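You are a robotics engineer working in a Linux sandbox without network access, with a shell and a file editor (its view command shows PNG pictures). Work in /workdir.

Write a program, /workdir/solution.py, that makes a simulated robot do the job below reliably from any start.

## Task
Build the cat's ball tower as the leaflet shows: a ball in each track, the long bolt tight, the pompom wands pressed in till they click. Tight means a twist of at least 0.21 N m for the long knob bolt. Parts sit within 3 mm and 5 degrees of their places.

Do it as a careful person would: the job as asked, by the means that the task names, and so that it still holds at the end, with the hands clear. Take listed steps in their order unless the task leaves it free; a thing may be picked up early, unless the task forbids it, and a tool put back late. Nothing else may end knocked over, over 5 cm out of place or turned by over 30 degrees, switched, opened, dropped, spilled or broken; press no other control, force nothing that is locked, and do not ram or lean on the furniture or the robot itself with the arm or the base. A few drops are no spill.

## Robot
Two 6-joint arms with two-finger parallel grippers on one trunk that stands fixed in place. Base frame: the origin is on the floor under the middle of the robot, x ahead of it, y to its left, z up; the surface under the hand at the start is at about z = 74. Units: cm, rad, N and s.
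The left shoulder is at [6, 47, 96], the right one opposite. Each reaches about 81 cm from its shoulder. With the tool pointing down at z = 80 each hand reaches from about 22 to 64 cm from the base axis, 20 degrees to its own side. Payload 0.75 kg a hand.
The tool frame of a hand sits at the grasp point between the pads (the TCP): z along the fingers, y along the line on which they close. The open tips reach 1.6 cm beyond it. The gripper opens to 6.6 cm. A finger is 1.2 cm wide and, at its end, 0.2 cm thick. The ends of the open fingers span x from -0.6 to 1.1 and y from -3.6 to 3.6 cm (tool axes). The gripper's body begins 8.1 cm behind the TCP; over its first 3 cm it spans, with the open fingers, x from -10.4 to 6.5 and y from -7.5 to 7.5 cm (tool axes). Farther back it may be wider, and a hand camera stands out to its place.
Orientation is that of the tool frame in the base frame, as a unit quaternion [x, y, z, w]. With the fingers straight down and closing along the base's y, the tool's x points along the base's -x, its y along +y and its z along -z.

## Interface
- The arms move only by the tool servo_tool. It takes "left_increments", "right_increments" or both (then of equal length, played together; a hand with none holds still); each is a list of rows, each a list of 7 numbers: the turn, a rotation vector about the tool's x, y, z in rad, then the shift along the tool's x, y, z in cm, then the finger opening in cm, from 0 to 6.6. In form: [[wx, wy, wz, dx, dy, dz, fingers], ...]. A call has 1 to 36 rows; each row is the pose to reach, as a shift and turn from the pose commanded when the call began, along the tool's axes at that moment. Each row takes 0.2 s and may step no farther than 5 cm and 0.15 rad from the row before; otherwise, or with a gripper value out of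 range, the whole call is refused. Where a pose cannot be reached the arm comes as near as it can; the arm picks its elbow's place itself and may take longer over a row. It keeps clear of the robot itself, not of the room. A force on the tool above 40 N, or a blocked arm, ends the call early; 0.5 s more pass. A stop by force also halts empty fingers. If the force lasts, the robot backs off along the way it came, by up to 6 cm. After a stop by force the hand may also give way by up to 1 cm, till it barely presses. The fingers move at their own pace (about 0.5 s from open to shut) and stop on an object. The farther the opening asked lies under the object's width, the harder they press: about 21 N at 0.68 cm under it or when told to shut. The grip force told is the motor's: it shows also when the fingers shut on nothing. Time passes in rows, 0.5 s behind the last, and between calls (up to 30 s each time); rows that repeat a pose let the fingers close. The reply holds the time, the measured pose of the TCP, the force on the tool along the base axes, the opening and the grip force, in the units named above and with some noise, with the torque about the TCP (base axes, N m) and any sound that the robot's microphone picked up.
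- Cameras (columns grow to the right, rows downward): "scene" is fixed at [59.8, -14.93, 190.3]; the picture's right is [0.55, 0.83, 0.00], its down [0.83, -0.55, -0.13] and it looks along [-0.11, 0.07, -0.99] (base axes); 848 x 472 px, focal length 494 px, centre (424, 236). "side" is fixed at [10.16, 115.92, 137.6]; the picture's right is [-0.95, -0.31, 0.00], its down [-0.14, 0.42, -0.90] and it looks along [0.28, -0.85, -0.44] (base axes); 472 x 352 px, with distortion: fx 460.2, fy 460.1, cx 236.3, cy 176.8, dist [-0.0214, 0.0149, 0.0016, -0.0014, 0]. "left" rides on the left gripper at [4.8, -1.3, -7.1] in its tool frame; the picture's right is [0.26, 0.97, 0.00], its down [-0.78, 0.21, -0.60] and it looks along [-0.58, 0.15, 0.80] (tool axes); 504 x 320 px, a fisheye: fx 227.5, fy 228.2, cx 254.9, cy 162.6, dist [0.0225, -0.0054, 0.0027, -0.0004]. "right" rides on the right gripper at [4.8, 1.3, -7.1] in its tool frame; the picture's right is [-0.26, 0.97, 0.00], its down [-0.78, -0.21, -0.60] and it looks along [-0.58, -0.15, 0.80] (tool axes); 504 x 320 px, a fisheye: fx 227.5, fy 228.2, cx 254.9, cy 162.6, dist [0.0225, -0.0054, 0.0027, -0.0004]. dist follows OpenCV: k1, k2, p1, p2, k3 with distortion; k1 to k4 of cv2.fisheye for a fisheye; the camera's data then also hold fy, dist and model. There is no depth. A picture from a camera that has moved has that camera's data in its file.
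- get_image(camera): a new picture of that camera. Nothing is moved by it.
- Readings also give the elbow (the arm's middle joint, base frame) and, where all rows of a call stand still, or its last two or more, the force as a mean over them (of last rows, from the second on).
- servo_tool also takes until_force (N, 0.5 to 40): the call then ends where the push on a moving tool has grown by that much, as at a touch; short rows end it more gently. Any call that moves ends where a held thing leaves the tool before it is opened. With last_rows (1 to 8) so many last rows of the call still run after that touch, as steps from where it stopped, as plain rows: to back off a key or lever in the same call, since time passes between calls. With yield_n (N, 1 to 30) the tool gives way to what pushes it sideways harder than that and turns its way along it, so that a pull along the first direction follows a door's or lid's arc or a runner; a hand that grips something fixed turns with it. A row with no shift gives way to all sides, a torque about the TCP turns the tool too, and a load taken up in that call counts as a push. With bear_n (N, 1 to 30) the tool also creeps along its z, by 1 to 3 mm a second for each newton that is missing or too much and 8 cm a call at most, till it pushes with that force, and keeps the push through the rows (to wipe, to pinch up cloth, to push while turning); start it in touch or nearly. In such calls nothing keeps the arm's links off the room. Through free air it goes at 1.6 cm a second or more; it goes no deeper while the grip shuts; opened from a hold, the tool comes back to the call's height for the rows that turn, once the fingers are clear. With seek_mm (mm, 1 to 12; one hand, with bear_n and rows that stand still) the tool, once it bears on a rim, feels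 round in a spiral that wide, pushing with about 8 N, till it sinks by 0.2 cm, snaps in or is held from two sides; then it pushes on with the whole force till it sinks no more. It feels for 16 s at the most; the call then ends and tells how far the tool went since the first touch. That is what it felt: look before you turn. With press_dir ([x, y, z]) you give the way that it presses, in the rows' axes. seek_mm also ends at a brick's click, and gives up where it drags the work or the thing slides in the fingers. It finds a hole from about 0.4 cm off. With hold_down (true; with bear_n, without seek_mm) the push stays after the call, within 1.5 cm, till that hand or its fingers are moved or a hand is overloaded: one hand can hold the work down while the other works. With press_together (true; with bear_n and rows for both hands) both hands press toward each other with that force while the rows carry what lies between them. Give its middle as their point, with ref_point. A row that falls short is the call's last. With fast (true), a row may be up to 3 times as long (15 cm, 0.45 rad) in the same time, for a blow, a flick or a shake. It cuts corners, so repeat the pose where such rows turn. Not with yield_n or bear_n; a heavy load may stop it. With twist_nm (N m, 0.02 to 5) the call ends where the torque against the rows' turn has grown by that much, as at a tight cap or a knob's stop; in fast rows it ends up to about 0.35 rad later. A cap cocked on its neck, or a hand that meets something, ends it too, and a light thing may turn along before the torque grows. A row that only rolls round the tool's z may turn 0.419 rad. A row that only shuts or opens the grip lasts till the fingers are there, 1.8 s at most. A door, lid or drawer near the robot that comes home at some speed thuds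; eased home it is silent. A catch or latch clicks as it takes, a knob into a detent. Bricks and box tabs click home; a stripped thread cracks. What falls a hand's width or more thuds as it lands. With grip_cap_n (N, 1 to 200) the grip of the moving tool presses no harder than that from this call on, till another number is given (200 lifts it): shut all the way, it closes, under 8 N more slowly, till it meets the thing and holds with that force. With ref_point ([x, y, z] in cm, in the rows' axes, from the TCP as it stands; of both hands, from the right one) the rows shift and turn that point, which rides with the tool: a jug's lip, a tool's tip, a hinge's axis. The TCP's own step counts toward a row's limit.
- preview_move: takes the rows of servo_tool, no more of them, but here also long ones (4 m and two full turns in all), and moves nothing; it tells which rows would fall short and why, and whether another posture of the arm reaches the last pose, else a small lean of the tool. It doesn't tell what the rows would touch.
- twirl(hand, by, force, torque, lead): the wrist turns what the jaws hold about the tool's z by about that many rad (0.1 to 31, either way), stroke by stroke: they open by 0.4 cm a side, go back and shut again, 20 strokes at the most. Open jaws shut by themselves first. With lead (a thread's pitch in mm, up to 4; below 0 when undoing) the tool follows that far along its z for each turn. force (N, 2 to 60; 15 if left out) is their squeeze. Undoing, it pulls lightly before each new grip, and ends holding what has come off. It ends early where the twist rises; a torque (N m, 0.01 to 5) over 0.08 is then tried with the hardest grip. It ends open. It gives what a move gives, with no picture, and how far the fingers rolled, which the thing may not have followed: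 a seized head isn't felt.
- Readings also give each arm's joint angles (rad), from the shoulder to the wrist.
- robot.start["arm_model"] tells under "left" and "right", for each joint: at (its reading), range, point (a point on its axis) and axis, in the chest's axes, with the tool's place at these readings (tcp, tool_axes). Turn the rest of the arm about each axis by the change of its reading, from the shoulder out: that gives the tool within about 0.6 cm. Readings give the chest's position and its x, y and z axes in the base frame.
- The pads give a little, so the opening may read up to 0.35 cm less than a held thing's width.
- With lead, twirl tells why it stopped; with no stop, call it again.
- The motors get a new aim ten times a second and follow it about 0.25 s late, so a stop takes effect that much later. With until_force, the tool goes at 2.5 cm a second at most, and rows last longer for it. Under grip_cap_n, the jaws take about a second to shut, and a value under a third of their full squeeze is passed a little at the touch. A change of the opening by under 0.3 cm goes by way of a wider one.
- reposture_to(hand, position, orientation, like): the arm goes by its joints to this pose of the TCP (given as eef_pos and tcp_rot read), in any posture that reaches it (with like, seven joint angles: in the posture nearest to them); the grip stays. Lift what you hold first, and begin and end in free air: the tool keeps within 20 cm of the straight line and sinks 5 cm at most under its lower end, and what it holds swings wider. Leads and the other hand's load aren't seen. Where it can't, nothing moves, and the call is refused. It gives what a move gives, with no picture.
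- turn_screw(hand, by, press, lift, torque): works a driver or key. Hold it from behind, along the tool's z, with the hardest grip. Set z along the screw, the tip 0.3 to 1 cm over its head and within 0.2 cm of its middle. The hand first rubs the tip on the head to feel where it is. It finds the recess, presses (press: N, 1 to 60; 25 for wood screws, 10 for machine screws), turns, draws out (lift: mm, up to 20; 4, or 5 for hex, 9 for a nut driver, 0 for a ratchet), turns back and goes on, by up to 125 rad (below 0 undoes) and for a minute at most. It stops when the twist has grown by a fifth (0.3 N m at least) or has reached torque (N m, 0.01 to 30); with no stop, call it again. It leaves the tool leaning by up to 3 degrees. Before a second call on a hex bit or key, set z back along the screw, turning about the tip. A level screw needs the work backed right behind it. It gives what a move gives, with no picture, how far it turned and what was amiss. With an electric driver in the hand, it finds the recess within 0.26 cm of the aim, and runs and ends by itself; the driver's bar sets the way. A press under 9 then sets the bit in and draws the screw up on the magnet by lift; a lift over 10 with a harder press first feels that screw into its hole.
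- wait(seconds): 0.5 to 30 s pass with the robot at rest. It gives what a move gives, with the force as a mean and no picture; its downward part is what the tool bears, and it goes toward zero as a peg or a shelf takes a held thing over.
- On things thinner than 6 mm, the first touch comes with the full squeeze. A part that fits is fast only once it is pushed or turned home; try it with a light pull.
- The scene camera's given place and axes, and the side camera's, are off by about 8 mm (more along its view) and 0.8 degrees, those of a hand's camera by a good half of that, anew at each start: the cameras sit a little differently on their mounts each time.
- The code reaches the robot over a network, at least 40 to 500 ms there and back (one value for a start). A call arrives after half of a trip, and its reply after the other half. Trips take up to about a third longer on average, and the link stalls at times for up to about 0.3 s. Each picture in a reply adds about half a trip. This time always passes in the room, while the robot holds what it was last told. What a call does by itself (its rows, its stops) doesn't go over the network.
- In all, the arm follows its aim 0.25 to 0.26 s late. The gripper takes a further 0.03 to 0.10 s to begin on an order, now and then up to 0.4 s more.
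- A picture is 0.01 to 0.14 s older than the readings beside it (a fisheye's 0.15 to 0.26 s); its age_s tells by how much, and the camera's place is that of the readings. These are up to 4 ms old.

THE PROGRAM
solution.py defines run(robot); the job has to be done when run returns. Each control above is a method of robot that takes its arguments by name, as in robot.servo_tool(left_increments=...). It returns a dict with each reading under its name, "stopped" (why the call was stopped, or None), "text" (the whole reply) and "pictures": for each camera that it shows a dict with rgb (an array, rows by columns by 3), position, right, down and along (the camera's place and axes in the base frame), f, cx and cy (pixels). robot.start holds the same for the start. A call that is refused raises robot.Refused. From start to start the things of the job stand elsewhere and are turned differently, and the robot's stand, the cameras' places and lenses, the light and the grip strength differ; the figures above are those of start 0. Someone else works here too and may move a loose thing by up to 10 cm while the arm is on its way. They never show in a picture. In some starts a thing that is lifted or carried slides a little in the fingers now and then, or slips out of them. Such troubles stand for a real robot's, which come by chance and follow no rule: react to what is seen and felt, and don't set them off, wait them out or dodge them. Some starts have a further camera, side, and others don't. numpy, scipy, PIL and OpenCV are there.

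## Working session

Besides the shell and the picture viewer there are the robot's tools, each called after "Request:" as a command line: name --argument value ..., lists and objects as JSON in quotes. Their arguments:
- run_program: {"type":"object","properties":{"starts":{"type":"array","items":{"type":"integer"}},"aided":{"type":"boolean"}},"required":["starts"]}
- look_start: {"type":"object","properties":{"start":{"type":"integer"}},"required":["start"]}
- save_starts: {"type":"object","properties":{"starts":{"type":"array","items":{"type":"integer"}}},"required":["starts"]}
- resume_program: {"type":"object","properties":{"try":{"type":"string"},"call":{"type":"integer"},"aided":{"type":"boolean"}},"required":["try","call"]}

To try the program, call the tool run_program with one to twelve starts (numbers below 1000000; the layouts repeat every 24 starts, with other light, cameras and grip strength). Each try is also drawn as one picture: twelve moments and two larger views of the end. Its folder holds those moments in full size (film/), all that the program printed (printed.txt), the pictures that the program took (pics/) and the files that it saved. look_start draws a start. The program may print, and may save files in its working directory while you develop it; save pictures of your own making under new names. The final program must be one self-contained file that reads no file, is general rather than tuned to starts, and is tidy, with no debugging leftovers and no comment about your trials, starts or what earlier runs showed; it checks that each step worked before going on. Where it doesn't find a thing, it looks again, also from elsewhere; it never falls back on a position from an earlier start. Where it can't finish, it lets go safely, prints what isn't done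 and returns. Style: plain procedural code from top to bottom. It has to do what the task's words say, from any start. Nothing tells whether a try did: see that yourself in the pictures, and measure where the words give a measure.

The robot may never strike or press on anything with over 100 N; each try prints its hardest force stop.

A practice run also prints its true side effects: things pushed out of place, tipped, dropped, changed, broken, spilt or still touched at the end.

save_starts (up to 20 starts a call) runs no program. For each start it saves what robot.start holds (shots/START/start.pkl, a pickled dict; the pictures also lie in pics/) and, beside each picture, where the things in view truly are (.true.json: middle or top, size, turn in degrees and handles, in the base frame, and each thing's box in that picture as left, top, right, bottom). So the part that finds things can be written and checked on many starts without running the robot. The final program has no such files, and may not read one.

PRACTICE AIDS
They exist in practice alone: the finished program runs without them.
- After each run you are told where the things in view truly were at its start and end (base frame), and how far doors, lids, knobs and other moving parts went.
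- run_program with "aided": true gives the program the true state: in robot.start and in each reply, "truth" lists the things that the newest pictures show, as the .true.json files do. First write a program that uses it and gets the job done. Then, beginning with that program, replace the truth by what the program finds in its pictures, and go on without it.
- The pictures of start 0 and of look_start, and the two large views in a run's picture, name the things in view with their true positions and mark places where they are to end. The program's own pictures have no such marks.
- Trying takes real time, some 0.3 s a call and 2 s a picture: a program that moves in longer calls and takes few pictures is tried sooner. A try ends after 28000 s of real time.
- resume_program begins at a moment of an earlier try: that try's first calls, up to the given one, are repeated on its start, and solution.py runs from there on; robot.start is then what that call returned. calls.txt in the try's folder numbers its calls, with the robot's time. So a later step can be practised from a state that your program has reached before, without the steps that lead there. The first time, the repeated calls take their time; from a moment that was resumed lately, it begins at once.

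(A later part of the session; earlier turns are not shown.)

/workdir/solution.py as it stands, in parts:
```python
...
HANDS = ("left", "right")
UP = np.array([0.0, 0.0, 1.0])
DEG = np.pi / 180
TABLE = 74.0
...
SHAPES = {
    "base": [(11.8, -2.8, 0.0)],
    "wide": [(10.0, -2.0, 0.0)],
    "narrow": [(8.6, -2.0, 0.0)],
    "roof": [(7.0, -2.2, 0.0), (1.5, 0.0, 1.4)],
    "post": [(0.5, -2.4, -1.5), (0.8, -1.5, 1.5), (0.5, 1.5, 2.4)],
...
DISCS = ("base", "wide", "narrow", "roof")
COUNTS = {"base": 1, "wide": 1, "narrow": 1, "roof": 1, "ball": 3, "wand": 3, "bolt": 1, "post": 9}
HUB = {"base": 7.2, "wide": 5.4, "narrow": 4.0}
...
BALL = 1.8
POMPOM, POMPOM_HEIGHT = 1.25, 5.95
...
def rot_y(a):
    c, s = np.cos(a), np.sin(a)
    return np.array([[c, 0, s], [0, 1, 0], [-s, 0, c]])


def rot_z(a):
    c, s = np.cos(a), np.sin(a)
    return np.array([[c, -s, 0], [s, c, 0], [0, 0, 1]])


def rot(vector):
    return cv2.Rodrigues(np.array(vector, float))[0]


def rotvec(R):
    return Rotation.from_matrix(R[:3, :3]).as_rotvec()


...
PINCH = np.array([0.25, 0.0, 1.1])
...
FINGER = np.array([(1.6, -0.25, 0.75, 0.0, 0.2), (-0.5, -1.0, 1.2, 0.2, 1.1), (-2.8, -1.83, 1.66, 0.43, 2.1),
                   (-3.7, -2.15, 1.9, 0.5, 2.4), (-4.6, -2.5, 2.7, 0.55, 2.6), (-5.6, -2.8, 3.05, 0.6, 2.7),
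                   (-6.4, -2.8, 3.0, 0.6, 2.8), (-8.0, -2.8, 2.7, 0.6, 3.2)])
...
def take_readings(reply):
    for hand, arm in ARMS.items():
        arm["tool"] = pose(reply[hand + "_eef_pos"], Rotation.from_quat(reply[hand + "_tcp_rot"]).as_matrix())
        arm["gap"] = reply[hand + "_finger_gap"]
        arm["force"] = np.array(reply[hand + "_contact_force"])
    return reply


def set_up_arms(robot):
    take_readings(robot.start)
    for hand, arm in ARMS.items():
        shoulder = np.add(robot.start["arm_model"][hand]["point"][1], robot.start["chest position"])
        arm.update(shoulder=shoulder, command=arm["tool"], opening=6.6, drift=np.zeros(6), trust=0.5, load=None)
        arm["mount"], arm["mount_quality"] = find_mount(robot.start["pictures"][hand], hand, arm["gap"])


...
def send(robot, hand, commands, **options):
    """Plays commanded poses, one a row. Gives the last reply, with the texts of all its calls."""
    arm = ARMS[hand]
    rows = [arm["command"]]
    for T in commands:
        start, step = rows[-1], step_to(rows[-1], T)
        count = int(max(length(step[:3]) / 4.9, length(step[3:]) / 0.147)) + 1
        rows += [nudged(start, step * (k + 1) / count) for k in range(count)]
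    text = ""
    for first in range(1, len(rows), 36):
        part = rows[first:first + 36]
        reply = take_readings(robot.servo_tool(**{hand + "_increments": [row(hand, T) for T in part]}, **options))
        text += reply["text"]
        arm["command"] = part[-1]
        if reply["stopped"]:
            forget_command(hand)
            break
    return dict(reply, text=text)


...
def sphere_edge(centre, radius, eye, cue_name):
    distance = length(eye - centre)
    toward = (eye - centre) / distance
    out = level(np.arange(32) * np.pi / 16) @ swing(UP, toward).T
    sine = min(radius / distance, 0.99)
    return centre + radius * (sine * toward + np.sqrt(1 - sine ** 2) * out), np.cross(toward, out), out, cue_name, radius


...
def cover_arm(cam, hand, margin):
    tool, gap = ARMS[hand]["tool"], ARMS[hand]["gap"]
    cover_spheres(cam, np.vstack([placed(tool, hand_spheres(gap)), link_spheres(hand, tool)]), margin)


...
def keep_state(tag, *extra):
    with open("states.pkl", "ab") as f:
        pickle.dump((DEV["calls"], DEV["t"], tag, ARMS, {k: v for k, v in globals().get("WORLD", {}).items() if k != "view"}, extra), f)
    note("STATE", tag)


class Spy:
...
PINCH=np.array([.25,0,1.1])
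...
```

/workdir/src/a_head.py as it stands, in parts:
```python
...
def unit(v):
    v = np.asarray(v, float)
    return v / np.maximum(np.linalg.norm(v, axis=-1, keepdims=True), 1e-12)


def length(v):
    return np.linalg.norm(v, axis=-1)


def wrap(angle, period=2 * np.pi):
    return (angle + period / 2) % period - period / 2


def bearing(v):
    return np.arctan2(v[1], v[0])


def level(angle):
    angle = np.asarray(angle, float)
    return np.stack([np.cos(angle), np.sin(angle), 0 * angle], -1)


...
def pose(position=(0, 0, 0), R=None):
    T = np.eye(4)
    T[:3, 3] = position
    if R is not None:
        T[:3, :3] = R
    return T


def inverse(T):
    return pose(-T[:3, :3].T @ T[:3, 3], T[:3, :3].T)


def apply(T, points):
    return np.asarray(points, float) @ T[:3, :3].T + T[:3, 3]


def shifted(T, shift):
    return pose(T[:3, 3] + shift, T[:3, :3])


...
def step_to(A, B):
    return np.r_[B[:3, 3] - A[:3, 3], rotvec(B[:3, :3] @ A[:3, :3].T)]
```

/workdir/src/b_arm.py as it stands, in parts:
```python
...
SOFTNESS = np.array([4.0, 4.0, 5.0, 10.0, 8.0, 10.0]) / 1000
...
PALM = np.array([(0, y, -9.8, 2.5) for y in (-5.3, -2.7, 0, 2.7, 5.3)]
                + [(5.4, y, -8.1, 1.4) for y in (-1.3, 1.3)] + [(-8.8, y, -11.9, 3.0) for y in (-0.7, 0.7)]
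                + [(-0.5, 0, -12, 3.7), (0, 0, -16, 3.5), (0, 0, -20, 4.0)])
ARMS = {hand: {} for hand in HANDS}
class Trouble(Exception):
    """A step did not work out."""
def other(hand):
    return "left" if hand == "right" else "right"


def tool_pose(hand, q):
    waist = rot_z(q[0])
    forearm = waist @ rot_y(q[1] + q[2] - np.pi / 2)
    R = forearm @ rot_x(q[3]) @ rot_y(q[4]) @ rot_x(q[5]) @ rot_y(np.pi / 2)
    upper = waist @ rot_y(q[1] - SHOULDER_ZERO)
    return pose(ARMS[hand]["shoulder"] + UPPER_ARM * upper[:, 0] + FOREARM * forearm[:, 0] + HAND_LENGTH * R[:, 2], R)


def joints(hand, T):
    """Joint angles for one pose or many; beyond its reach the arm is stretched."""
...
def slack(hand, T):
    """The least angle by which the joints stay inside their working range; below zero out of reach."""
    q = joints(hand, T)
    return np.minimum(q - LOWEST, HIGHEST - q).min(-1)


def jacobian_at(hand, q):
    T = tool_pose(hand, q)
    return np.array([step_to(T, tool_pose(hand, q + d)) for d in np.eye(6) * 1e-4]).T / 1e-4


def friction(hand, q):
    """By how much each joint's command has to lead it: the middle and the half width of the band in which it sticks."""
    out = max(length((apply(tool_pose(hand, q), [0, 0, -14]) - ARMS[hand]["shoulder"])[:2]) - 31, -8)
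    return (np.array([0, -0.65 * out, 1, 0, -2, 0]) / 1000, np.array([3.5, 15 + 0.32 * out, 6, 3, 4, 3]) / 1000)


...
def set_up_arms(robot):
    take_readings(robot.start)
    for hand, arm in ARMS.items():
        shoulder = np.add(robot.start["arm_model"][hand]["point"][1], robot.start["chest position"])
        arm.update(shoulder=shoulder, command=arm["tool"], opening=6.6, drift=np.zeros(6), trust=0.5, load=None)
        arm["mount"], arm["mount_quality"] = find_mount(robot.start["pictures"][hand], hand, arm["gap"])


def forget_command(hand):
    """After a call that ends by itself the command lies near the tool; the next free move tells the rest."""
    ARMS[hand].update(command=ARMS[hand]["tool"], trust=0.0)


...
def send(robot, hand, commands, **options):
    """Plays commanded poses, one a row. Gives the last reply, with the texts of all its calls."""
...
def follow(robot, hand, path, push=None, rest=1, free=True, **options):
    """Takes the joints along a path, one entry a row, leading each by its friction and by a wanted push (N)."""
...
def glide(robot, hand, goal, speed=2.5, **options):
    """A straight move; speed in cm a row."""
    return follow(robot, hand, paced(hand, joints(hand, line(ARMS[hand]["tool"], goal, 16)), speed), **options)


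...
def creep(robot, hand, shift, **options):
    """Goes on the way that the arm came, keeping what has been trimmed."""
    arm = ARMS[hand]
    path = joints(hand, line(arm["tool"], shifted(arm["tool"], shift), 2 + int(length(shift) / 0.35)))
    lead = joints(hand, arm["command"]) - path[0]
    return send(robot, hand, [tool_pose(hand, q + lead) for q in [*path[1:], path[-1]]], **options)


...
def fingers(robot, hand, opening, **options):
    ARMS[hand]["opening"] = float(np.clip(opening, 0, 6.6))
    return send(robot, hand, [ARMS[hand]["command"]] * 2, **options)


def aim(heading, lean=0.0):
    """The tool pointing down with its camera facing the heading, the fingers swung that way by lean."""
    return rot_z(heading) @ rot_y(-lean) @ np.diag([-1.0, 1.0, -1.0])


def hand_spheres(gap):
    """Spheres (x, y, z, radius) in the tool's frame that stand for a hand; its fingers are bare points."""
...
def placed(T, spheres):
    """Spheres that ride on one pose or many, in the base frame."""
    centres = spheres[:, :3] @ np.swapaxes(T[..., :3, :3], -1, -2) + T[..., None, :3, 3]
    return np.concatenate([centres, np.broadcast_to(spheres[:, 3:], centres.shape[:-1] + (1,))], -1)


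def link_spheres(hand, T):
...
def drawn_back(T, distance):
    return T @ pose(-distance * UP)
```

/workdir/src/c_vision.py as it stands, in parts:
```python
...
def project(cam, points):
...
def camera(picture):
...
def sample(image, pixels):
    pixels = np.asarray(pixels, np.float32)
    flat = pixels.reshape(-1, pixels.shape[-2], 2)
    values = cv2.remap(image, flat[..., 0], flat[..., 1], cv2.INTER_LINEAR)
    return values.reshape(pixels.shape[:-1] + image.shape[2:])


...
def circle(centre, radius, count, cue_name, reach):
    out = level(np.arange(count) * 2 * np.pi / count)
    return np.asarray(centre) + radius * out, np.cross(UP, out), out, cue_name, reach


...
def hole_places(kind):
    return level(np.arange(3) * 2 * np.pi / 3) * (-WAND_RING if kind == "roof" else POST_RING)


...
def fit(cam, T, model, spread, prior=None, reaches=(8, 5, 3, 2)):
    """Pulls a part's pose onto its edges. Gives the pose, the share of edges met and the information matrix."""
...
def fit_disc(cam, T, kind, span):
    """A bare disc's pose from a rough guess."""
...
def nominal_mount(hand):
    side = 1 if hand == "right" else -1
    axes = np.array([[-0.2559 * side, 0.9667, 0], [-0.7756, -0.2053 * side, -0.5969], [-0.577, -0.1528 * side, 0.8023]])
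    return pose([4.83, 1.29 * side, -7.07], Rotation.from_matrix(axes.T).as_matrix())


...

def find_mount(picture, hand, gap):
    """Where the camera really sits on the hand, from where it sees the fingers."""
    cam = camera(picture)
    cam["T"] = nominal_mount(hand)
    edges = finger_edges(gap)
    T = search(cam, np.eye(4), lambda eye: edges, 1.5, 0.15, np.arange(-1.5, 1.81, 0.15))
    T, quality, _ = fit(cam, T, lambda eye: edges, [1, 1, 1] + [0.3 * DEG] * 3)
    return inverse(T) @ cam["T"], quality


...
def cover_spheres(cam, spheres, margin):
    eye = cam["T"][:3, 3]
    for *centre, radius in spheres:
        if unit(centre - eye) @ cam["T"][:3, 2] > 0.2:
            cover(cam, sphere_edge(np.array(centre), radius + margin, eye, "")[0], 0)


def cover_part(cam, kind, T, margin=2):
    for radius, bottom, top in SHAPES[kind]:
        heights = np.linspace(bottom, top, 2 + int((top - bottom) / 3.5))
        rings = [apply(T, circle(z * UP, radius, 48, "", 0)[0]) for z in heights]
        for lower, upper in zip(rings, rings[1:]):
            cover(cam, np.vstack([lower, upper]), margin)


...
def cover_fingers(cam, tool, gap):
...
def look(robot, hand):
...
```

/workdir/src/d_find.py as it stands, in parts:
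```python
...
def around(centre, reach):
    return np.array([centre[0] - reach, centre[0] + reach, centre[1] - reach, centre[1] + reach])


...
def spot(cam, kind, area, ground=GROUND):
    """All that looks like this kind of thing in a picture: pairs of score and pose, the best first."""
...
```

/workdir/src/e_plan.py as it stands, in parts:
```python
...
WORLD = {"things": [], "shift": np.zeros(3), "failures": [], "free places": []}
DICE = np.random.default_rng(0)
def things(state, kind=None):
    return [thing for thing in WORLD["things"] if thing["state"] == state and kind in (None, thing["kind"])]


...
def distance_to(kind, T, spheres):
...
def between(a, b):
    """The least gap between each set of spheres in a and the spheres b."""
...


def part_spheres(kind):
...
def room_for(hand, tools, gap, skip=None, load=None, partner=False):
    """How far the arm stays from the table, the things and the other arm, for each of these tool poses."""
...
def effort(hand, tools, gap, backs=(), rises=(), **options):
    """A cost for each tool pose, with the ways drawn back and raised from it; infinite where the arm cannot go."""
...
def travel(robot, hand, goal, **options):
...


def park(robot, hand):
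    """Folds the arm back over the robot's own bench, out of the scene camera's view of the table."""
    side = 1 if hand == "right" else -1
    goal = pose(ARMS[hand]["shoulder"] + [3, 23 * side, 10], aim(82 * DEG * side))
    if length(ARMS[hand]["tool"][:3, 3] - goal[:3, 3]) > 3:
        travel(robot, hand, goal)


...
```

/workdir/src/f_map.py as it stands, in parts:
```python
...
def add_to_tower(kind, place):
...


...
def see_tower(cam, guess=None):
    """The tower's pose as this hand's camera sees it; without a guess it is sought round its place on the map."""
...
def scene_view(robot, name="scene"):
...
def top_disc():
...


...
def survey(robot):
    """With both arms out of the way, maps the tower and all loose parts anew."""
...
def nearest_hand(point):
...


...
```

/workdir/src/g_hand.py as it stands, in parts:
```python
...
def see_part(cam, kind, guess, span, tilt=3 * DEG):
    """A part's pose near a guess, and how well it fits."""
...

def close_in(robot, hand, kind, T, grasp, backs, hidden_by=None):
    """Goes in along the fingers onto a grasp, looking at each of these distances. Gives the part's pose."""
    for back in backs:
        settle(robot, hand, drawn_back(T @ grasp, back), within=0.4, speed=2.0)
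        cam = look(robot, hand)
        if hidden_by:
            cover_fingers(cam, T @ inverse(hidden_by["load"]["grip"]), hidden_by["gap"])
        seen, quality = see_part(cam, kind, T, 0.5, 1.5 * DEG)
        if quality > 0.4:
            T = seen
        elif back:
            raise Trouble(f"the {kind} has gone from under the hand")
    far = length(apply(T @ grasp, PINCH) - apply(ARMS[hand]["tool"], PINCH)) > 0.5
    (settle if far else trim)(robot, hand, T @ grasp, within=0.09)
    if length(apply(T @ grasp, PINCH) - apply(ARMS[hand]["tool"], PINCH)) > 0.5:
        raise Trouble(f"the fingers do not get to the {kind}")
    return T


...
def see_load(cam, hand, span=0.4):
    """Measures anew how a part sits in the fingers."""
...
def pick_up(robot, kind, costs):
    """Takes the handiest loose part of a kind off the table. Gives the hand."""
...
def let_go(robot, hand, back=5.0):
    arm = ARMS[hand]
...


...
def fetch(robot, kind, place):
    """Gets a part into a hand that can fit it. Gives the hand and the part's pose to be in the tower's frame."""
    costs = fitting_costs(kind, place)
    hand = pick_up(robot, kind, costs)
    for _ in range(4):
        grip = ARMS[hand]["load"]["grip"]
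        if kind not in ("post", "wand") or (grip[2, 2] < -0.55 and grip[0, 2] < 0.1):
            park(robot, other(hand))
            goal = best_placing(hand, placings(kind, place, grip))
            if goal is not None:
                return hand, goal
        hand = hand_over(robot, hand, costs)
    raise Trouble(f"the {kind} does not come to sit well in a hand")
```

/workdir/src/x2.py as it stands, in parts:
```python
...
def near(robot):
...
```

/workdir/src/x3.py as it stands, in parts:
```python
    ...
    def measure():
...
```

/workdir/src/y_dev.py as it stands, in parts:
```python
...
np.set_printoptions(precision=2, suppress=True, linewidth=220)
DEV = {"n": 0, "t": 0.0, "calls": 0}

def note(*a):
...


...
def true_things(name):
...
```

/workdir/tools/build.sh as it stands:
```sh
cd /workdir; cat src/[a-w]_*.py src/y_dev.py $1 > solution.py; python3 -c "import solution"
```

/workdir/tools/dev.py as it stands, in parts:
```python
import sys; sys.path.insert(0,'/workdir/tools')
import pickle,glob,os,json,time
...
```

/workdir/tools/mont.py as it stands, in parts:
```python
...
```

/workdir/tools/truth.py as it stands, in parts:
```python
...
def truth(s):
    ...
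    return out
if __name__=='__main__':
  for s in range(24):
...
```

```bash
cd /workdir && cat > src/h_fit.py <<'EOF'
# ---------------------------------------------------------------- guiding a part by sight
# Poses named X, goal or place are in the tower's frame, whose origin is the middle of the base's top.

def raised(T, height):
    return shifted(T, height * UP)


def fix(hand, X):
    """Ties a hand's readings to the tower, given the tool's pose as just seen."""
    arm, R = ARMS[hand], WORLD["tower"][:3, :3]
    arm["tower"] = pose(arm["tool"][:3, 3] - R @ X[:3, 3], R)
    arm["twist"] = inverse(arm["tool"]) @ arm["tower"] @ X


def unfix(hand):
    ARMS[hand].update(tower=WORLD["tower"], twist=np.eye(4))


def tower_seen_by(hand):
    arm = ARMS[hand]
    return arm["tool"] @ inverse(arm["tool"] @ arm["twist"]) @ arm["tower"]


def part_now(hand):
    return inverse(tower_seen_by(hand)) @ ARMS[hand]["tool"] @ ARMS[hand]["load"]["grip"]


def tool_for(hand, X):
    arm = ARMS[hand]
    return arm["tower"] @ X @ inverse(arm["twist"] @ arm["load"]["grip"])


def behind(cam, kind, T, margin=2):
    """The picture less what this part hides."""
    cam = dict(cam, free=cam["free"].copy())
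    cover_part(cam, kind, T, margin)
    return cam


def sight(robot, hand):
    """Measures with a hand's own camera where its part is."""
    arm, load = ARMS[hand], ARMS[hand]["load"]
    cam = look(robot, hand)
    see_load(cam, hand)
    seen = see_tower(behind(cam, load["kind"], arm["tool"] @ load["grip"]), tower_seen_by(hand))
    fix(hand, inverse(seen) @ arm["tool"])
    note_part(hand)  # dev


def viewpoints(hand, marks, busy):
    """Poses from which a free hand sees these points while the other works at the poses busy, and their costs."""
    arm, worker, count = ARMS[hand], ARMS[other(hand)], 6000
    heading, rise, distance, roll = DICE.uniform([0, 22 * DEG, 20, 0], [2 * np.pi, 52 * DEG, 36, 2 * np.pi], (count, 4)).T
    eyes = marks[0] + distance[:, None] * (level(heading) * np.cos(rise)[:, None] + UP * np.sin(rise)[:, None])
    along = unit(unit(marks - eyes[:, None]).mean(1) + DICE.normal(0, 0.14, (count, 3)))
    right = unit(np.cross(along, UP))
    right = right * np.cos(roll)[:, None] + np.cross(along, right) * np.sin(roll)[:, None]
    views = np.tile(np.eye(4), (count, 1, 1))
    views[:, :3] = np.stack([right, np.cross(along, right), along, eyes], 2)
    tools = views @ inverse(arm["mount"])
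    in_sight = sample(arm["eye"]["free"], project(arm["eye"], (marks - tools[:, None, :3, 3]) @ tools[:, :3, :3]))
    cost = 0.2 * distance + ((rise - 36 * DEG) / (12 * DEG)) ** 2 + 10 * (2 - in_sight.mean(1) - in_sight[:, 0])
    keep = np.argsort(cost + 60 * np.maximum(0.42 - slack(hand, tools), 0) ** 2)[:700]
    tools, eyes, cost = tools[keep], eyes[keep], cost[keep]

    body = np.concatenate([placed(busy, hand_spheres(worker["gap"])[3::4]), placed(busy, PALM), link_spheres(other(hand), busy)], 1)
    load = placed(busy @ worker["load"]["grip"], part_spheres(worker["load"]["kind"]))
    own = np.concatenate([placed(tools, hand_spheres(6.6)[::4]), placed(tools, PALM), link_spheres(hand, tools)], 1)
    apart = np.minimum(between(own, np.vstack([*body, *load])), room_for(hand, tools, 6.6) + 1)
    lines = eyes[:, None] + (marks[0] - eyes[:, None]) * np.linspace(0, 0.8, 12)[:, None]
    hidden = between(np.concatenate([lines, 0 * lines[..., :1]], 2), body[-1])
    cost += effort(hand, tools, 6.6) + np.where(apart > 3, 0.5 * np.maximum(6 - apart, 0) ** 2, np.inf)
    return tools, cost + np.maximum(3.5 - hidden, 0) ** 2


def post_watcher(robot, hand, tool):
    ARMS[hand]["opening"] = 6.6
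    travel(robot, hand, tool)
    unfix(hand)


def watch_tower(robot, hand, margin=3):
    """The other hand's picture, less the working hand, and the tower's pose in it."""
    arm, load, watcher = ARMS[hand], ARMS[hand]["load"], other(hand)
    cam = look(robot, watcher)
    part = tower_seen_by(watcher) @ part_now(hand)
    cover_fingers(cam, part @ inverse(load["grip"]), arm["gap"])
    cover_spheres(cam, placed(part @ inverse(load["grip"]), PALM), 0.3)
    seen = see_tower(behind(cam, load["kind"], part, margin), tower_seen_by(watcher))
    fix(watcher, inverse(seen) @ ARMS[watcher]["tool"])
    return cam, seen


def watch_disc(robot, hand, span=0.4):
    """Measures with the other hand's camera where this hand's disc is."""
    load = ARMS[hand]["load"]
    cam, seen = watch_tower(robot, hand, int(3 + 6 * span))
    T, quality = see_part(cam, load["kind"], seen @ part_now(hand), span, 5 * DEG)
    if span > 1 or quality < 0.6:
        T, quality = max((T, quality), fit_disc(cam, T, load["kind"], 1.5)[:2], key=lambda pair: pair[1])
    if quality < 0.4:
        raise Trouble(f"the {load['kind']} is not to be seen over the tower")
    fix(hand, inverse(seen) @ T @ inverse(load["grip"]))
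    note_part(hand)  # dev


# ---------------------------------------------------------------- fitting parts

PIN = 0.9


def hover(robot, hand, goal, height):
    unfix(hand)
    travel(robot, hand, tool_for(hand, raised(goal, height)))


def height_over(hand, goal):
    return part_now(hand)[2, 3] - goal[2, 3]


def foot_of(hand):
    """The middle of the part's lower end, in the tool's frame."""
    load = ARMS[hand]["load"]
    return apply(ARMS[hand]["twist"] @ load["grip"], SHAPES[load["kind"]][0][1] * UP)


def steer(robot, hand, X, within):
    """Brings the part to this pose, by the wrist alone where it is nearly there."""
    tool, foot = tool_for(hand, X), foot_of(hand)
    miss = step_to(ARMS[hand]["tool"] @ pose(foot), tool @ pose(foot))
    (settle if length(miss * [1, 1, 1, 12, 12, 12]) > 0.6 else trim)(robot, hand, tool, foot, within)


def bear_down(robot, hand, way, force):
    """Goes straight down by the way that is left, and pushes there with this force."""
    tool = ARMS[hand]["tool"]
    path = joints(hand, np.array([raised(tool, -max(way, 0) * share) for share in (0.35, 0.7, 1, 1, 1)]))
    return follow(robot, hand, path, -force * np.linspace(0.2, 1, 5)[:, None] * UP, free=False, until_force=40)


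def relax(robot, hand):
    """Takes all push off the tool where it stands."""
    q = joints(hand, ARMS[hand]["tool"])
    send(robot, hand, [tool_pose(hand, q + friction(hand, q)[0] + ARMS[hand]["drift"])] * 2)


def feel_for_hole(robot, hand):
    arm = ARMS[hand]
    lever = jacobian_at(hand, joints(hand, arm["tool"]))[:3]
    way = arm["command"][:3, :3].T @ unit(lever * SOFTNESS @ lever.T @ -UP)
    send(robot, hand, [arm["command"]] * 3, bear_n=10, seek_mm=4, press_dir=[float(value) for value in way])
    forget_command(hand)


def thread_pins(robot, hand, goal, measure):
    """Lowers a part from just above its place until pins and holes have met."""
    for attempt in range(6):
        steer(robot, hand, raised(goal, PIN + 0.5), 0.3)
        measure(robot, hand)
        if length(step_to(part_now(hand), goal) * [1, 1, 0, 10, 10, 10]) > 0.9:
            steer(robot, hand, raised(goal, PIN + 0.5), 0.3)
            measure(robot, hand)
        aside = level(attempt * 2.1) * 0.12 * (attempt > 1)
        steer(robot, hand, shifted(goal, aside + (PIN + 0.25) * UP), 0.05)
        creep(robot, hand, (PIN - 0.6 - height_over(hand, goal)) * UP)
        note_part(hand, "crept")  # dev
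        if height_over(hand, goal) > PIN - 0.35:
            bear_down(robot, hand, 0.3, 3)
            note_part(hand, "bore")  # dev
        if height_over(hand, goal) > PIN - 0.35 and attempt in (2, 4) and ARMS[hand]["load"]["kind"] not in HUB:
            feel_for_hole(robot, hand)
        measure(robot, hand)
        X = part_now(hand)
        if X[2, 3] - goal[2, 3] < PIN - 0.3 and length((X - goal)[:2, 3]) < 0.4 and X[2, 2] > np.cos(8 * DEG):
            note("threaded", ARMS[hand]["load"]["kind"], attempt)  # dev
            return
        glide(robot, hand, raised(ARMS[hand]["tool"], 1.5), 1.0)
    raise Trouble(f"the {ARMS[hand]['load']['kind']} does not go into its place")


def check_seat(robot, hand, kind, goal):
    """Measures a part that has been let go; where it sits in its place it counts as built."""
    cam = look(robot, hand)
    seen = see_tower(behind(cam, kind, tower_seen_by(hand) @ goal, 6), tower_seen_by(hand))
    T, quality = see_part(cam, kind, seen @ goal, 0.3)
    X = inverse(seen) @ T
    note("seat", kind, (X - goal)[:3, 3], np.arccos(min(X[2, 2], 1)) / DEG, quality)  # dev
    if quality < 0.4 or length((X - goal)[:3, 3]) > 0.3 or X[2, 2] < np.cos(5 * DEG):
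        raise Trouble(f"the {kind} does not sit in its place")
    add_to_tower(kind, goal)


def fit_peg(robot, kind, place):
    """Sets a post into its hole, or presses a wand in till it clicks."""
    hand, goal = fetch(robot, kind, place)
    hover(robot, hand, goal, 5.5)
    sight(robot, hand)
    thread_pins(robot, hand, goal, sight)
    for force in (12,) if kind == "post" else (12, 20, 28):
        reply = bear_down(robot, hand, height_over(hand, goal), force)
        note_part(hand, "pushed")  # dev
        if "click" in reply["text"]:
            break
    relax(robot, hand)
    let_go(robot, hand)
    check_seat(robot, hand, kind, goal)


def fit_ball(robot, kind, place):
    hand, goal = fetch(robot, kind, place)
    hover(robot, hand, goal, 5.0)
    sight(robot, hand)
    steer(robot, hand, raised(goal, 1.8), 0.3)
    sight(robot, hand)
    steer(robot, hand, raised(goal, 0.2), 0.2)
    let_go(robot, hand)
    park(robot, hand)
    top = top_disc()
    centre, radius = top["T"][:3, 3], SHAPES[top["kind"]][0][0]
    balls = spot(scene_view(robot), kind, around(centre, radius), centre[2] - GROOVE)
    note("balls", [(round(score, 2), length((T[:3, 3] - centre)[:2])) for score, T in balls], place[0, 3])  # dev
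    if not any(score > 0.5 and abs(length((T[:3, 3] - centre)[:2]) - place[0, 3]) < 1.5 for score, T in balls):
        raise Trouble("the ball is not in its track")
    add_to_tower(kind, goal)


def fit_disc_on_posts(robot, kind, place):
    hand, goal = fetch(robot, kind, place)
    hover(robot, hand, goal, 9.0)
    radius = SHAPES[kind][0][0]
    marks = np.vstack([0 * UP, circle(0 * UP, radius, 12, "", 0)[0], circle(-5 * UP, radius + 1.5, 12, "", 0)[0]])
    busy = np.array([tool_for(hand, raised(goal, height)) for height in (9, 6, 3, 0)])
    tools, costs = viewpoints(other(hand), apply(WORLD["tower"] @ goal, marks), busy)
    note("view", costs.min(), apply(inverse(WORLD["tower"] @ goal), (tools[costs.argmin()] @ ARMS[other(hand)]["mount"])[:3, 3]))  # dev
    if not np.isfinite(costs.min()):
        raise Trouble("the free hand finds no place to watch from")
    post_watcher(robot, other(hand), tools[costs.argmin()])
    watch_tower(robot, hand, 12)
    glide(robot, hand, tool_for(hand, raised(goal, 4.0)))
    watch_disc(robot, hand, 2.5)
    steer(robot, hand, raised(goal, 3.0), 0.5)
    thread_pins(robot, hand, goal, watch_disc)
    bear_down(robot, hand, height_over(hand, goal), 12 if kind == "roof" else 2)
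    relax(robot, hand)
    watch_disc(robot, hand)  # dev
    let_go(robot, hand)
    check_seat(robot, other(hand), kind, goal)


EOF
cat > src/k_main.py <<'EOF'
# ---------------------------------------------------------------- the job

def farthest_first(points):
    tower = WORLD["tower"]
    shoulder = ARMS[nearest_hand(tower[:3, 3])]["shoulder"]
    return sorted(points, key=lambda point: -length(apply(tower, point) - shoulder))


def leaflet_steps():
    """The steps in the leaflet's order: what to do, with which part, and that part's place."""
    steps = []
    for floor, (below, above) in enumerate(zip(DISCS, DISCS[1:])):
        top = 5.0 * floor
        steps += [(fit_peg, "post", pose(hole + (top + 1.5) * UP)) for hole in farthest_first(hole_places(below))]
        steps.append((fit_ball, "ball", pose([(HUB[below] + SHAPES[below][0][0] - RIM) / 2, 0, top - GROOVE + BALL])))
        steps.append((fit_disc_on_posts, above, pose((top + 3.0 - SHAPES[above][0][1]) * UP)))
    roof = steps[-1][2][2, 3]
    steps += [(fit_peg, "wand", pose(hole + (roof + 1.2) * UP)) for hole in farthest_first(hole_places("roof"))]
    return steps


def back_off(robot):
    """Gets both hands out of whatever they are near."""
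    for hand in sorted(HANDS, key=lambda hand: ARMS[hand]["load"] is not None):
        arm = ARMS[hand]
        if not arm["load"] and arm["opening"] < arm["gap"] + 0.1 and arm["gap"] < 6:
            fingers(robot, hand, arm["gap"] + 0.8)
        if room_for(hand, arm["tool"][None], arm["gap"], load=arm["load"])[0] < 3:
            glide(robot, hand, raised(arm["tool"], 4) if arm["load"] else drawn_back(arm["tool"], 4), 1.5)


def keep_trying(robot, action, *details):
    """Does one step, beginning anew with a fresh look at the table after each mishap."""
    for attempt in range(7):
        try:
            if attempt:
                back_off(robot)
            if things("built"):
                survey(robot)
            return action(robot, *details)
        except Trouble as trouble:
            note("TROUBLE", trouble)  # dev
            DEV["troubles"].append(str(trouble))  # dev
            if len(DEV["troubles"]) > DEV["patience"]: raise  # dev
            last = trouble
    raise last


EOF
python3 - <<'EOF'
import re
p='/workdir/src/y_dev.py'
s=open(p).read()
s=s.replace('DEV = {"n": 0, "t": 0.0, "calls": 0}','DEV = {"n": 0, "t": 0.0, "calls": 0, "troubles": [], "patience": 5}')
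s+='''def note_part(hand, tag="part"):
    X = part_now(hand)
    kind = ARMS[hand]["load"]["kind"]
    extra = ""
    if DEV.get("truth") and tag == "part" and kind in DISCS:
        name = {"wide": "wide", "narrow": "narrow", "roof": "roof"}[kind]
        a, b = true_things(name), true_things("base")
        if a and b:
            R = WORLD["tower"][:3, :3]
            extra = ("TRUE", R.T @ (np.array(a[0]["centre"]) - b[0]["centre"]), "yaw", wrap(a[0]["yaw"] - b[0]["yaw"], 120), "tilt", a[0]["tilt"], "base", b[0]["centre"])
    note("  ", tag, kind, "foot", apply(X, SHAPES[kind][0][1] * UP), "axis", X[:2, 2] * 57.3, "yaw", wrap(bearing(X[:3, 0]) / DEG, 120), "F", ARMS[hand]["force"], *extra)


'''
open(p,'w').write(s)
p='/workdir/src/b_arm.py'
s=open(p).read()
s=s.replace('''        arm["mount"], arm["mount_quality"] = find_mount(robot.start["pictures"][hand], hand, arm["gap"])
''','''        arm["eye"] = camera(robot.start["pictures"][hand])
        arm["eye"]["T"] = arm["mount"] = find_mount(arm["eye"], hand, arm["gap"])
        cover_fingers(arm["eye"], np.eye(4), 6.6)
''')
open(p,'w').write(s)
p='/workdir/src/c_vision.py'
s=open(p).read()
s=s.replace('''def find_mount(picture, hand, gap):
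    """Where the camera really sits on the hand, from where it sees the fingers."""
    cam = camera(picture)
    cam["T"] = nominal_mount(hand)''','''def find_mount(cam, hand, gap):
    """Where the camera really sits on the hand, from where it sees the fingers."""
    cam = dict(cam, T=nominal_mount(hand))''')
s=s.replace('''    T, quality, _ = fit(cam, T, lambda eye: edges, [1, 1, 1] + [0.3 * DEG] * 3)
    return inverse(T) @ cam["T"], quality''','''    return inverse(fit(cam, T, lambda eye: edges, [1, 1, 1] + [0.3 * DEG] * 3)[0]) @ cam["T"]''')
open(p,'w').write(s)
p='/workdir/src/g_hand.py'
s=open(p).read()
s=s.replace(', hidden_by=None','').replace('''        if hidden_by:
            cover_fingers(cam, T @ inverse(hidden_by["load"]["grip"]), hidden_by["gap"])
''','')
s=s.replace('''    hand = pick_up(robot, kind, costs)
    for _''','''    hand = next((hand for hand in HANDS if ARMS[hand]["load"]), None) or pick_up(robot, kind, costs)
    for _''')
open(p,'w').write(s)
p='/workdir/src/e_plan.py'
s=open(p).read()
s=s.replace('''    """Folds the arm back over the robot's own bench, out of the scene camera's view of the table."""
    side = 1 if hand == "right" else -1
    goal = pose(ARMS[hand]["shoulder"] + [3, 23 * side, 10], aim(82 * DEG * side))
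''','''    """Folds the arm back over the robot's own bench; with a part in it the hand stays over the table, beside the tower."""
    side, shoulder = 1 if hand == "right" else -1, ARMS[hand]["shoulder"]
    goal = pose(shoulder + [3, 23 * side, 10], aim(82 * DEG * side))
    if ARMS[hand]["load"]:
        point = np.array([*WORLD["middle"][:2], 99]) - [7, 30 * side, 0]
        goal = pose(point, aim(bearing(point - shoulder), 15 * DEG))
''')
open(p,'w').write(s)
EOF
python3 - <<'EOF'
import pickle,json
s=pickle.load(open('/workdir/shots/3/start.pkl','rb'))
print([k for k in s]); print({k:v for k,v in s['pictures']['left'].items() if k!='rgb'})
import glob
print(glob.glob('/workdir/shots/3/pics/*'))
t=json.load(open(glob.glob('/workdir/shots/3/pics/*scene*.true.json')[0]))
print(str(t)[:1500])
EOF
cat tools/t_find.py; sed -n 1,12p runs/007_start10/calls.txt
```

```text
['stopped', 'text', 'time_s', 'left_eef_pos', 'left_tcp_rot', 'left_contact_force', 'left_wrist_torque', 'left_finger_gap', 'left_grasp_force', 'left_joint angles', 'left_elbow', 'right_eef_pos', 'right_tcp_rot', 'right_contact_force', 'right_wrist_torque', 'right_finger_gap', 'right_grasp_force', 'right_joint angles', 'right_elbow', 'chest position', 'chest axes', 'pictures', 'arm_model']
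{'position': array([ 29.25,   8.1 , 109.8 ]), 'right': array([-0.2559,  0.9667,  0.0124]), 'down': array([0.7805, 0.1991, 0.5926]), 'along': array([ 0.5704,  0.1613, -0.8054]), 'f': 227.5, 'cx': 254.9, 'cy': 162.6, 'fy': 228.2, 'dist': array([ 0.0225, -0.0054,  0.0027, -0.0004]), 'model': 'fisheye', 'age_s': 0.183}
['/workdir/shots/3/pics/000_scene.png', '/workdir/shots/3/pics/000_left.json', '/workdir/shots/3/pics/000_left.png', '/workdir/shots/3/pics/000_side.true.json', '/workdir/shots/3/pics/000_scene.json', '/workdir/shots/3/pics/000_scene.true.json', '/workdir/shots/3/pics/000_right.true.json', '/workdir/shots/3/pics/000_right.png', '/workdir/shots/3/pics/000_left.true.json', '/workdir/shots/3/pics/000_side.json', '/workdir/shots/3/pics/000_right.json', '/workdir/shots/3/pics/000_side.png']
{'time_s': 0.0, 'things': [{'name': 'ball tower base', 'centre': [52.5, -21.0, 75.4], 'size': [23.6, 23.6, 2.8], 'yaw': -90.0, 'tilt': 0, 'foot_top_z': [74.0, 76.8], 'box': [433, 137, 541, 244]}, {'name': 'wide ball track', 'centre': [56.5, 12.8, 75.9], 'size': [20.0, 20.0, 2.0], 'yaw': -90.0, 'tilt': 0, 'foot_top_z': [74.9, 76.9], 'box': [286, 133, 378, 222]}, {'name': 'narrow ball track', 'centre': [57.5, -61.5, 75.9], 'size': [17.2, 17.2, 2.0], 'yaw': 91.0, 'tilt': 0, 'foot_top_z': [74.9, 76.9], 'box': [628, 123, 710, 201]}, {'name': 'tower roof', 'centre': [41.5, -43.8, 76.7], 'size': [14.0, 14.0, 3.6], 'yaw': -90.0, 'tilt': 0, 'foot_top_z': [74.9, 78.5], 'box': [569, 203, 630, 264]}, {'name': 'tower post', 'centre': [40.6, 30.5, 76.4], 'size': [1.6, 1.6, 4.8], 'yaw': -175.0, 'tilt': 0, 'foot_top_z': [74.0, 78.8], 'box': [243, 246, 255, 255]}, {'name': 'tower post', 'centre': [39.9, 14.8, 77.3], 'size': [1.6, 1.6, 4.8], 'yaw': -17.0, 'tilt': 0, 'foot_top_z': [74.9, 79.7]}, {'name':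 'tower post', 'centre': [30.8, 9.8, 76.4], 'size': [1.6, 1.6, 4.8], 'yaw': -100.0, 'tilt': 0, 'foot_top_z': [74.0, 78.8], 'box': [341, 289, 351, 298]}, {'name': 'tower post', 'centre': [36.8, -11.3, 76.4], 'size': [1.6, 1.6, 4.8], 'yaw': 134.0, 'tilt': 0, 'foot_top_z': [74.0, 78.8], 'box': [441, 257, 449, 266]}, {'name': 'tower post', 'centre': [33.8, 3.3, 75.7], 'size': [1.6, 1.6, 4.8], 'yaw': -78.0, 'tilt': 90, 'foot_top_z': [74.7, 76.7], 'box': [372, 267, 382, 290]}, {'name': 'tower post', '
from dev import *
from truth import truth
kinds=sys.argv[1].split(',');ims=[]
for s in eval(sys.argv[2]):
    d=pickle.load(open(f'shots/{s}/start.pkl','rb'));take_readings(d);cam=camera(d['pictures']['scene'])
    for h in HANDS: cover_arm(cam,h,1.2)
    TT=truth(s);b=[t for t in TT if 'base' in t['name']][0]['centre'];area=np.array([b[0]-25,b[0]+18.5,b[1]-62,b[1]+58])
    items=[]
    for k in kinds:
        t0=time.time();F=spot(cam,k,area);tr=[t for t in TT if {'ball':'cat ball'}.get(k,k) in t['name']];o=[]
        for sc,T in F[:COUNTS.get(k,17)+1]:
            m=[t for t in tr if length((t['centre']-T[:3,3])[:2])<3.2]
            o.append('%.2f%s%s'%(sc,'L' if T[2,2]<.5 else '',('*' if any((t['tilt']>45)==(T[2,2]<.5) for t in m) else '?') if m else '(%.0f,%.0f)'%tuple((T[:3,3]-b)[:2])))
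            if sc>.3: items.append((T,lambda e,k=k:outline(k,e)))
        vis=sum(sample(cam['free'],project(cam,[t['centre']]))[0]>.9 for t in tr)
        print(s,k,vis,'%.1fs'%(time.time()-t0),*o)
    ims.append(draw(cam,items))
cv2.imwrite('v/a.png',mont(ims[:4],2))
1 2.9 s servo_tool
2 5.9 s servo_tool
3 6.8 s servo_tool
4 7.8 s servo_tool
5 8.7 s servo_tool
6 9.7 s servo_tool
7 10.7 s servo_tool
8 11.7 s servo_tool
9 12.7 s servo_tool
10 13.7 s servo_tool
11 14.7 s servo_tool
12 15.6 s servo_tool
```

```bash
cd /workdir && cat tools/truth.py && cat > tools/fake.py <<'EOF'
"""crude kinematic stand-in for logic tests: python3 tools/fake.py START [solution file]"""
import sys,os,importlib.util
sys.path.insert(0,'/workdir/tools')
from dev import *
from truth import truth
class Refused(Exception): pass
COL={'base':(30,130,125),'wide':(225,125,30),'narrow':(215,180,50),'roof':(40,160,150)}
class Fake:
    Refused=Refused
    def __init__(s,n):
        s.start=d=pickle.load(open(f'/workdir/shots/{n}/start.pkl','rb'));take_readings(d);s.t=0;s.pics=0;s.calls=0
        s.cmd={h:ARMS[h]['tool'].copy() for h in HANDS};s.q={h:joints(h,s.cmd[h]) for h in HANDS};s.gap={h:6.6 for h in HANDS};s.hold={h:None for h in HANDS}
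        s.things=[];rng=np.random.default_rng(n)
        for t in truth(n):
            k=[k for k in ('base','wide','narrow','roof','post','cat ball') if k in t['name']]
            if not k: continue
            k=k[0].replace('cat ','');c=np.array(t['centre']);R=rot_z((t['yaw']+90)*DEG)
            if k in DISCS: c[2]=t['foot_top_z'][0]-SHAPES[k][0][1]
            if k=='post' and t['tilt']>45: R=R@rot_y(np.pi/2)
            if all(length(o['T'][:3,3]-c)>.5 for o in s.things): s.things.append({'kind':k,'T':pose(c,R)})
        s.b=b=s.things[0]['T'][:3,3];area=np.array([b[0]-25,b[0]+18.5,b[1]-62,b[1]+58]);cam=camera(d['pictures']['scene'])
        for h in HANDS: cover_arm(cam,h,.5)
        off=b-spot(cam,'base',around(b,5),TABLE)[0][1][:3,3];off[2]=0
        for k in('bolt','wand'): s.things+=[{'kind':k,'T':shifted(T,off)} for sc,T in spot(cam,k,area)[:COUNTS[k]] if sc>.45]
        for k,c in COUNTS.items():
            while sum(t['kind']==k for t in s.things)<c:
                p=b*[1,1,0]+[rng.uniform(-21,-8),rng.uniform(-45,-10) if k=='wand' else rng.uniform(10,45),TABLE-SHAPES[k][0][1]]
                if min(distance_to(t['kind'],t['T'],np.array([[*p,0]])) for t in s.things)>4: s.things.append({'kind':k,'T':pose(p)})
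        s.things.append({'kind':'tube','T':pose([b[0]+11.3,b[1]-18.3,82.9])})
        s.meta={k:dict(v) for k,v in d['pictures'].items()};s.turned=0
        for h in HANDS: d['pictures'][h]=s.render(h)
    def tool(s,h): return tool_pose(h,s.q[h])
    def render(s,name):
        p=dict(s.meta[name])
        if name in HANDS:
            T=s.tool(name)@nominal_mount(name);p.update(position=T[:3,3],right=T[:3,0],down=T[:3,1],along=T[:3,2])
        cam=camera(p);im=np.zeros(p['rgb'].shape,np.uint8);im[:]=(170,125,85);eye=cam['T'][:3,3]
        def fill(P,c):
            P=P[unit(P-eye)@cam['T'][:3,2]>-.1]
            if len(P)>2: cv2.fillConvexPoly(im,cv2.convexHull(np.round(np.clip(project(cam,P),-2000,2000)*16).astype(np.int32)),c,cv2.LINE_8,4)
        def ring(T,c,r): return apply(T,circle(np.array(c,float),r,64,'',0)[0])
        def cyl(T,r,z0,z1,c):
            Z=np.linspace(z0,z1,2+int((z1-z0)/1.5))
            for a,b in zip(Z,Z[1:]): fill(np.vstack([ring(T,a*UP,r),ring(T,b*UP,r)]),c)
        if name=='scene': fill(s.b*[1,1,0]+np.array([[19.5,-20,74],[19.5,20,74],[28,20,100],[28,-20,100]]),(235,235,235))
        for t in sorted(s.things,key=lambda t:(round(t['T'][2,3]+(3 if t['kind']=='ball' else 0)*.4),-length(t['T'][:3,3]-eye))):
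            k,T=t['kind'],t['T'];S=SHAPES[k]
            if k in DISCS:
                c=np.array(COL[k]);cyl(T,*S[0],(c*.8).tolist());top=1.4*(k=='roof')
                fill(ring(T,top*UP,HUB.get(k,1.5)),(c*1.1).tolist());fill(ring(T,top*UP,.38),(20,20,20))
                for hp in hole_places(k): fill(ring(T,hp,.51),(20,20,20))
            elif k=='ball': fill(sphere_edge(T[:3,3],BALL,eye,'')[0],(220,40,30))
            elif k=='tube': cyl(T,*S[0],(220,185,130));fill(ring(T,0*UP,.4),(50,40,30))
            elif k=='bolt': cyl(T,*S[0],(170,170,170));cyl(T,*S[1],(25,25,25))
            else:
                for c in S[:3]: cyl(T,*c,(235,232,225))
                if k=='wand': fill(sphere_edge(apply(T,POMPOM_HEIGHT*UP),POMPOM,eye,'')[0],(240,130,170))
        for h in HANDS:
            for side in(-1,1):
                rings=[[(x,side*(s.gap[h]/2+y),z) for x in(x0,x1) for y in(y0,y1)] for z,x0,x1,y0,y1 in FINGER]
                for a,b in zip(rings,rings[1:]): fill(apply(s.tool(h),a+b),(30,30,32))
        p['rgb']=im;return p
    def reply(s,stopped=None,text=''):
        s.calls+=1;r={'stopped':stopped,'text':text,'time_s':s.t}
        for h in HANDS:
            T=s.tool(h);r.update({h+'_eef_pos':T[:3,3],h+'_tcp_rot':Rotation.from_matrix(T[:3,:3]).as_quat(),h+'_finger_gap':s.gap[h],h+'_contact_force':[0,0,0],h+'_wrist_torque':[0,0,0],h+'_grasp_force':0})
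        return r
    def get_image(s,camera): s.pics+=1;s.t+=.5;return {'pictures':{camera:s.render(camera)},'text':'','stopped':None}
    def wait(s,seconds): s.t+=seconds;return s.reply()
    def servo_tool(s,**k):
        text='';stopped=None
        for h in HANDS:
            rows=k.get(h+'_increments')
            if not rows: continue
            assert len(rows)<=36
            T0=s.cmd[h];last=np.zeros(7)
            for r in np.array(rows):
                assert length(r[3:6]-last[3:6])<=5 and length(rotvec(rot(r[:3])@rot(last[:3]).T))<=.15 and 0<=r[6]<=6.6,(r,last)
                last=r;s.cmd[h]=T0@pose(r[3:6],rot(r[:3]));m,b=friction(h,s.q[h]);c=joints(h,s.cmd[h])-m;s.q[h]=np.clip(s.q[h],c-b,c+b);s.t+=.2
                T=s.tool(h);held=s.hold[h]
                if held and r[6]>s.gap[h]:
                    s.hold[h]=None;t=held[0]
                    if t['kind']=='wand': pass
                    if t['kind']=='bolt' and t['T'][2,2]>.95 and not any(s.hold.values()): t['T']=pose(s.b+18.4*UP)
                    held=None
                if held:
                    if held[2]:
                        s.turned+=abs(rotvec(T@held[1]@inverse(held[0]['T']))[2])
                    held[0]['T']=T@held[1]
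                    if held[2] and s.turned>12 and 'twist_nm' in k: stopped='twist';break
                    if held[0]['kind']=='wand' and 'until_force' in k: text='a click'
                else:
                    if r[6]<.05:
                        P=np.array([[*apply(T,PINCH),0]]);d,i=min((distance_to(t['kind'],t['T'],P),i) for i,t in enumerate(s.things));t=s.things[i]
                        if d<.1:
                            knob=t['kind']=='bolt' and length(P[0,:3]-t['T'][:3,3])<1.5
                            s.hold[h]=(t,inverse(T)@t['T'],knob);s.gap[h]=(3 if knob else WIDTHS[t['kind']])-.12;continue
                    s.gap[h]=r[6]
        s.t+=.8;return s.reply(stopped,text)
if __name__=='__main__':
    n=int(sys.argv[1]);f=Fake(n);d=f'/tmp/fake/{n}';os.makedirs(d,exist_ok=True);os.system(f'rm -f {d}/*')
    spec=importlib.util.spec_from_file_location('sol',sys.argv[2] if len(sys.argv)>2 else '/workdir/solution.py');S=importlib.util.module_from_spec(spec);spec.loader.exec_module(S)
    os.chdir(d);t0=time.process_time();S.run(f);print(n,'sim %.0fs pics %d calls %d cpu %.0fs'%(f.t,f.pics,f.calls,time.process_time()-t0))
EOF
cat > src/x5.py <<'EOF'
def run(robot):
    robot=Spy(robot);DEV['truth']=robot.truth;set_up_arms(robot);done=0
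    try:
        keep_trying(robot,find_base)
        for i,step in enumerate(leaflet_steps()[:LAST]):
            keep_state(i);keep_trying(robot,*step);done+=1
    except Exception as e: note(traceback.format_exc());print(repr(e)[:100])
    keep_state('end');print('done',done,len(DEV['troubles']))
LAST=20
EOF
sh tools/build.sh src/x5.py && OMP_NUM_THREADS=1 timeout 550 python3 tools/fake.py 0; tail -40 /tmp/fake/0/log.txt | cut -c1-200
```

```text
import json,glob,pickle,numpy as np
def truth(s):
    out=[]
    for f in sorted(glob.glob(f'/workdir/shots/{s}/pics/*.true.json')):
        for t in json.load(open(f))['things']:
            if not any(o['name']==t['name'] and o['centre']==t['centre'] for o in out): out.append(t)
    return out
if __name__=='__main__':
  for s in range(24):
    T=truth(s)
    d=pickle.load(open(f'shots/{s}/start.pkl','rb'))
    p=d['pictures']
    print(s,list(p),p['scene']['position'],p['scene']['f'],p['scene']['rgb'].shape[:2],p['scene'].get('model'),p['left']['f'],p['left']['rgb'].shape[:2],p['left'].get('model'),d['chest position'])
    print('   ',' | '.join(f"{t['name'].split()[0] if 'track' in t['name'] else t['name'].split()[-1]} {t['centre'][0]},{t['centre'][1]},{t['foot_top_z'][0]} y{t['yaw']:.0f} t{t['tilt']}" for t in T if t['name'] not in('tower post','cat ball')))
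Trouble('the post does not sit in its place')
done 0 6
0 sim 416s pics 82 calls 162 cpu 32s
[234 402s] look 79 right
[234 402s]   fit post q 0.95 [54.53 -5.56 83.81] axis [-0. -0.  1.] [-0.01 -0.01  0.01  0.19 -0.23 -0.  ]
[234 402s]   grip [-0.13  0.01  0.85] [-0.47  0.01 -0.88]
[234 402s]   fit tower q 0.97 [52.37 -6.1  77.04] axis [-0. -0.  1.] [ 0.22 -0.55  0.24  0.16 -0.02  0.08]
[234 402s]    part post foot [2.18 0.56 4.36] axis [-0.21 -0.03] yaw 29.91 F [0 0 0]
[235 405s] trim [ 0. -0.  0. -0. -0. -0.]
[236 405s] look 80 right
[236 405s]   fit post q 0.95 [54.76 -6.11 79.95] axis [-0. -0.  1.] [-0.01 -0.    0.    0.08 -0.13 -0.  ]
[236 405s]   grip [-0.13  0.01  0.84] [-0.47  0.01 -0.88]
[236 405s]   fit tower q 0.97 [52.35 -6.1  77.03] axis [-0. -0.  1.] [-0.01  0.01 -0.01 -0.01 -0.08  0.07]
[236 405s]    part post foot [ 2.41 -0.01  0.52] axis [-0.05 -0.1 ] yaw 29.92 F [0 0 0]
[236 405s] trim [-0.01  0.01 -0.27 -0.09  0.05  0.08]
[237 406s] trim [-0.    0.01 -0.01 -0.32  0.33  0.01]
[238 408s]    crept post foot [ 2.4  -0.01 -0.6 ] axis [-0.33 -0.32] yaw 29.99 F [0 0 0]
[239 408s] look 81 right
[239 408s]   fit post q 0.95 [54.73 -6.12 78.84] axis [-0.01 -0.01  1.  ] [-0.   -0.    0.   -0.01 -0.01 -0.  ]
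[239 408s]   grip [-0.12  0.01  0.84] [-0.47  0.01 -0.88]
[239 408s]   fit tower q 0.97 [52.34 -6.11 77.03] axis [-0. -0.  1.] [-0.01 -0.01 -0.   -0.01  0.01 -0.26]
[239 408s]    part post foot [ 2.41  0.01 -0.59] axis [-0.35 -0.32] yaw 30.25 F [0 0 0]
[239 408s] threaded post 0
[240 410s]    pushed post foot [ 1.22 -0.98 -3.64] axis [2.19 1.79] yaw 30.25 F [0 0 0]
[244 415s] look 82 right
[244 415s]   fit tower q 0.97 [52.34 -6.11 77.05] axis [-0. -0.  1.] [-0.01  0.    0.01  0.06 -0.11 -0.05]
[244 415s]   fit post q 0.07 [54.62 -5.89 78.59] axis [ 0.   -0.01  1.  ] [-0.11  0.23  0.03  0.53  0.34  0.01]
[244 415s] seat post [-0.11  0.23  0.03] 0.64 0.07
[244 415s] TROUBLE the post does not sit in its place
[244 415s] Traceback (most recent call last):
  File "/workdir/solution.py", line 1857, in run
    keep_state(i);keep_trying(robot,*step);done+=1
                  ~~~~~~~~~~~^^^^^^^^^^^^^
  File "/workdir/solution.py", line 1768, in keep_trying
    return action(robot, *details)
  File "/workdir/solution.py", line 1685, in fit_peg
    check_seat(robot, hand, kind, goal)
    ~~~~~~~~~~^^^^^^^^^^^^^^^^^^^^^^^^^
  File "/workdir/solution.py", line 1668, in check_seat
    raise Trouble(f"the {kind} does not sit in its place")
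sol.Trouble: the post does not sit in its place

[244 415s] STATE end
```

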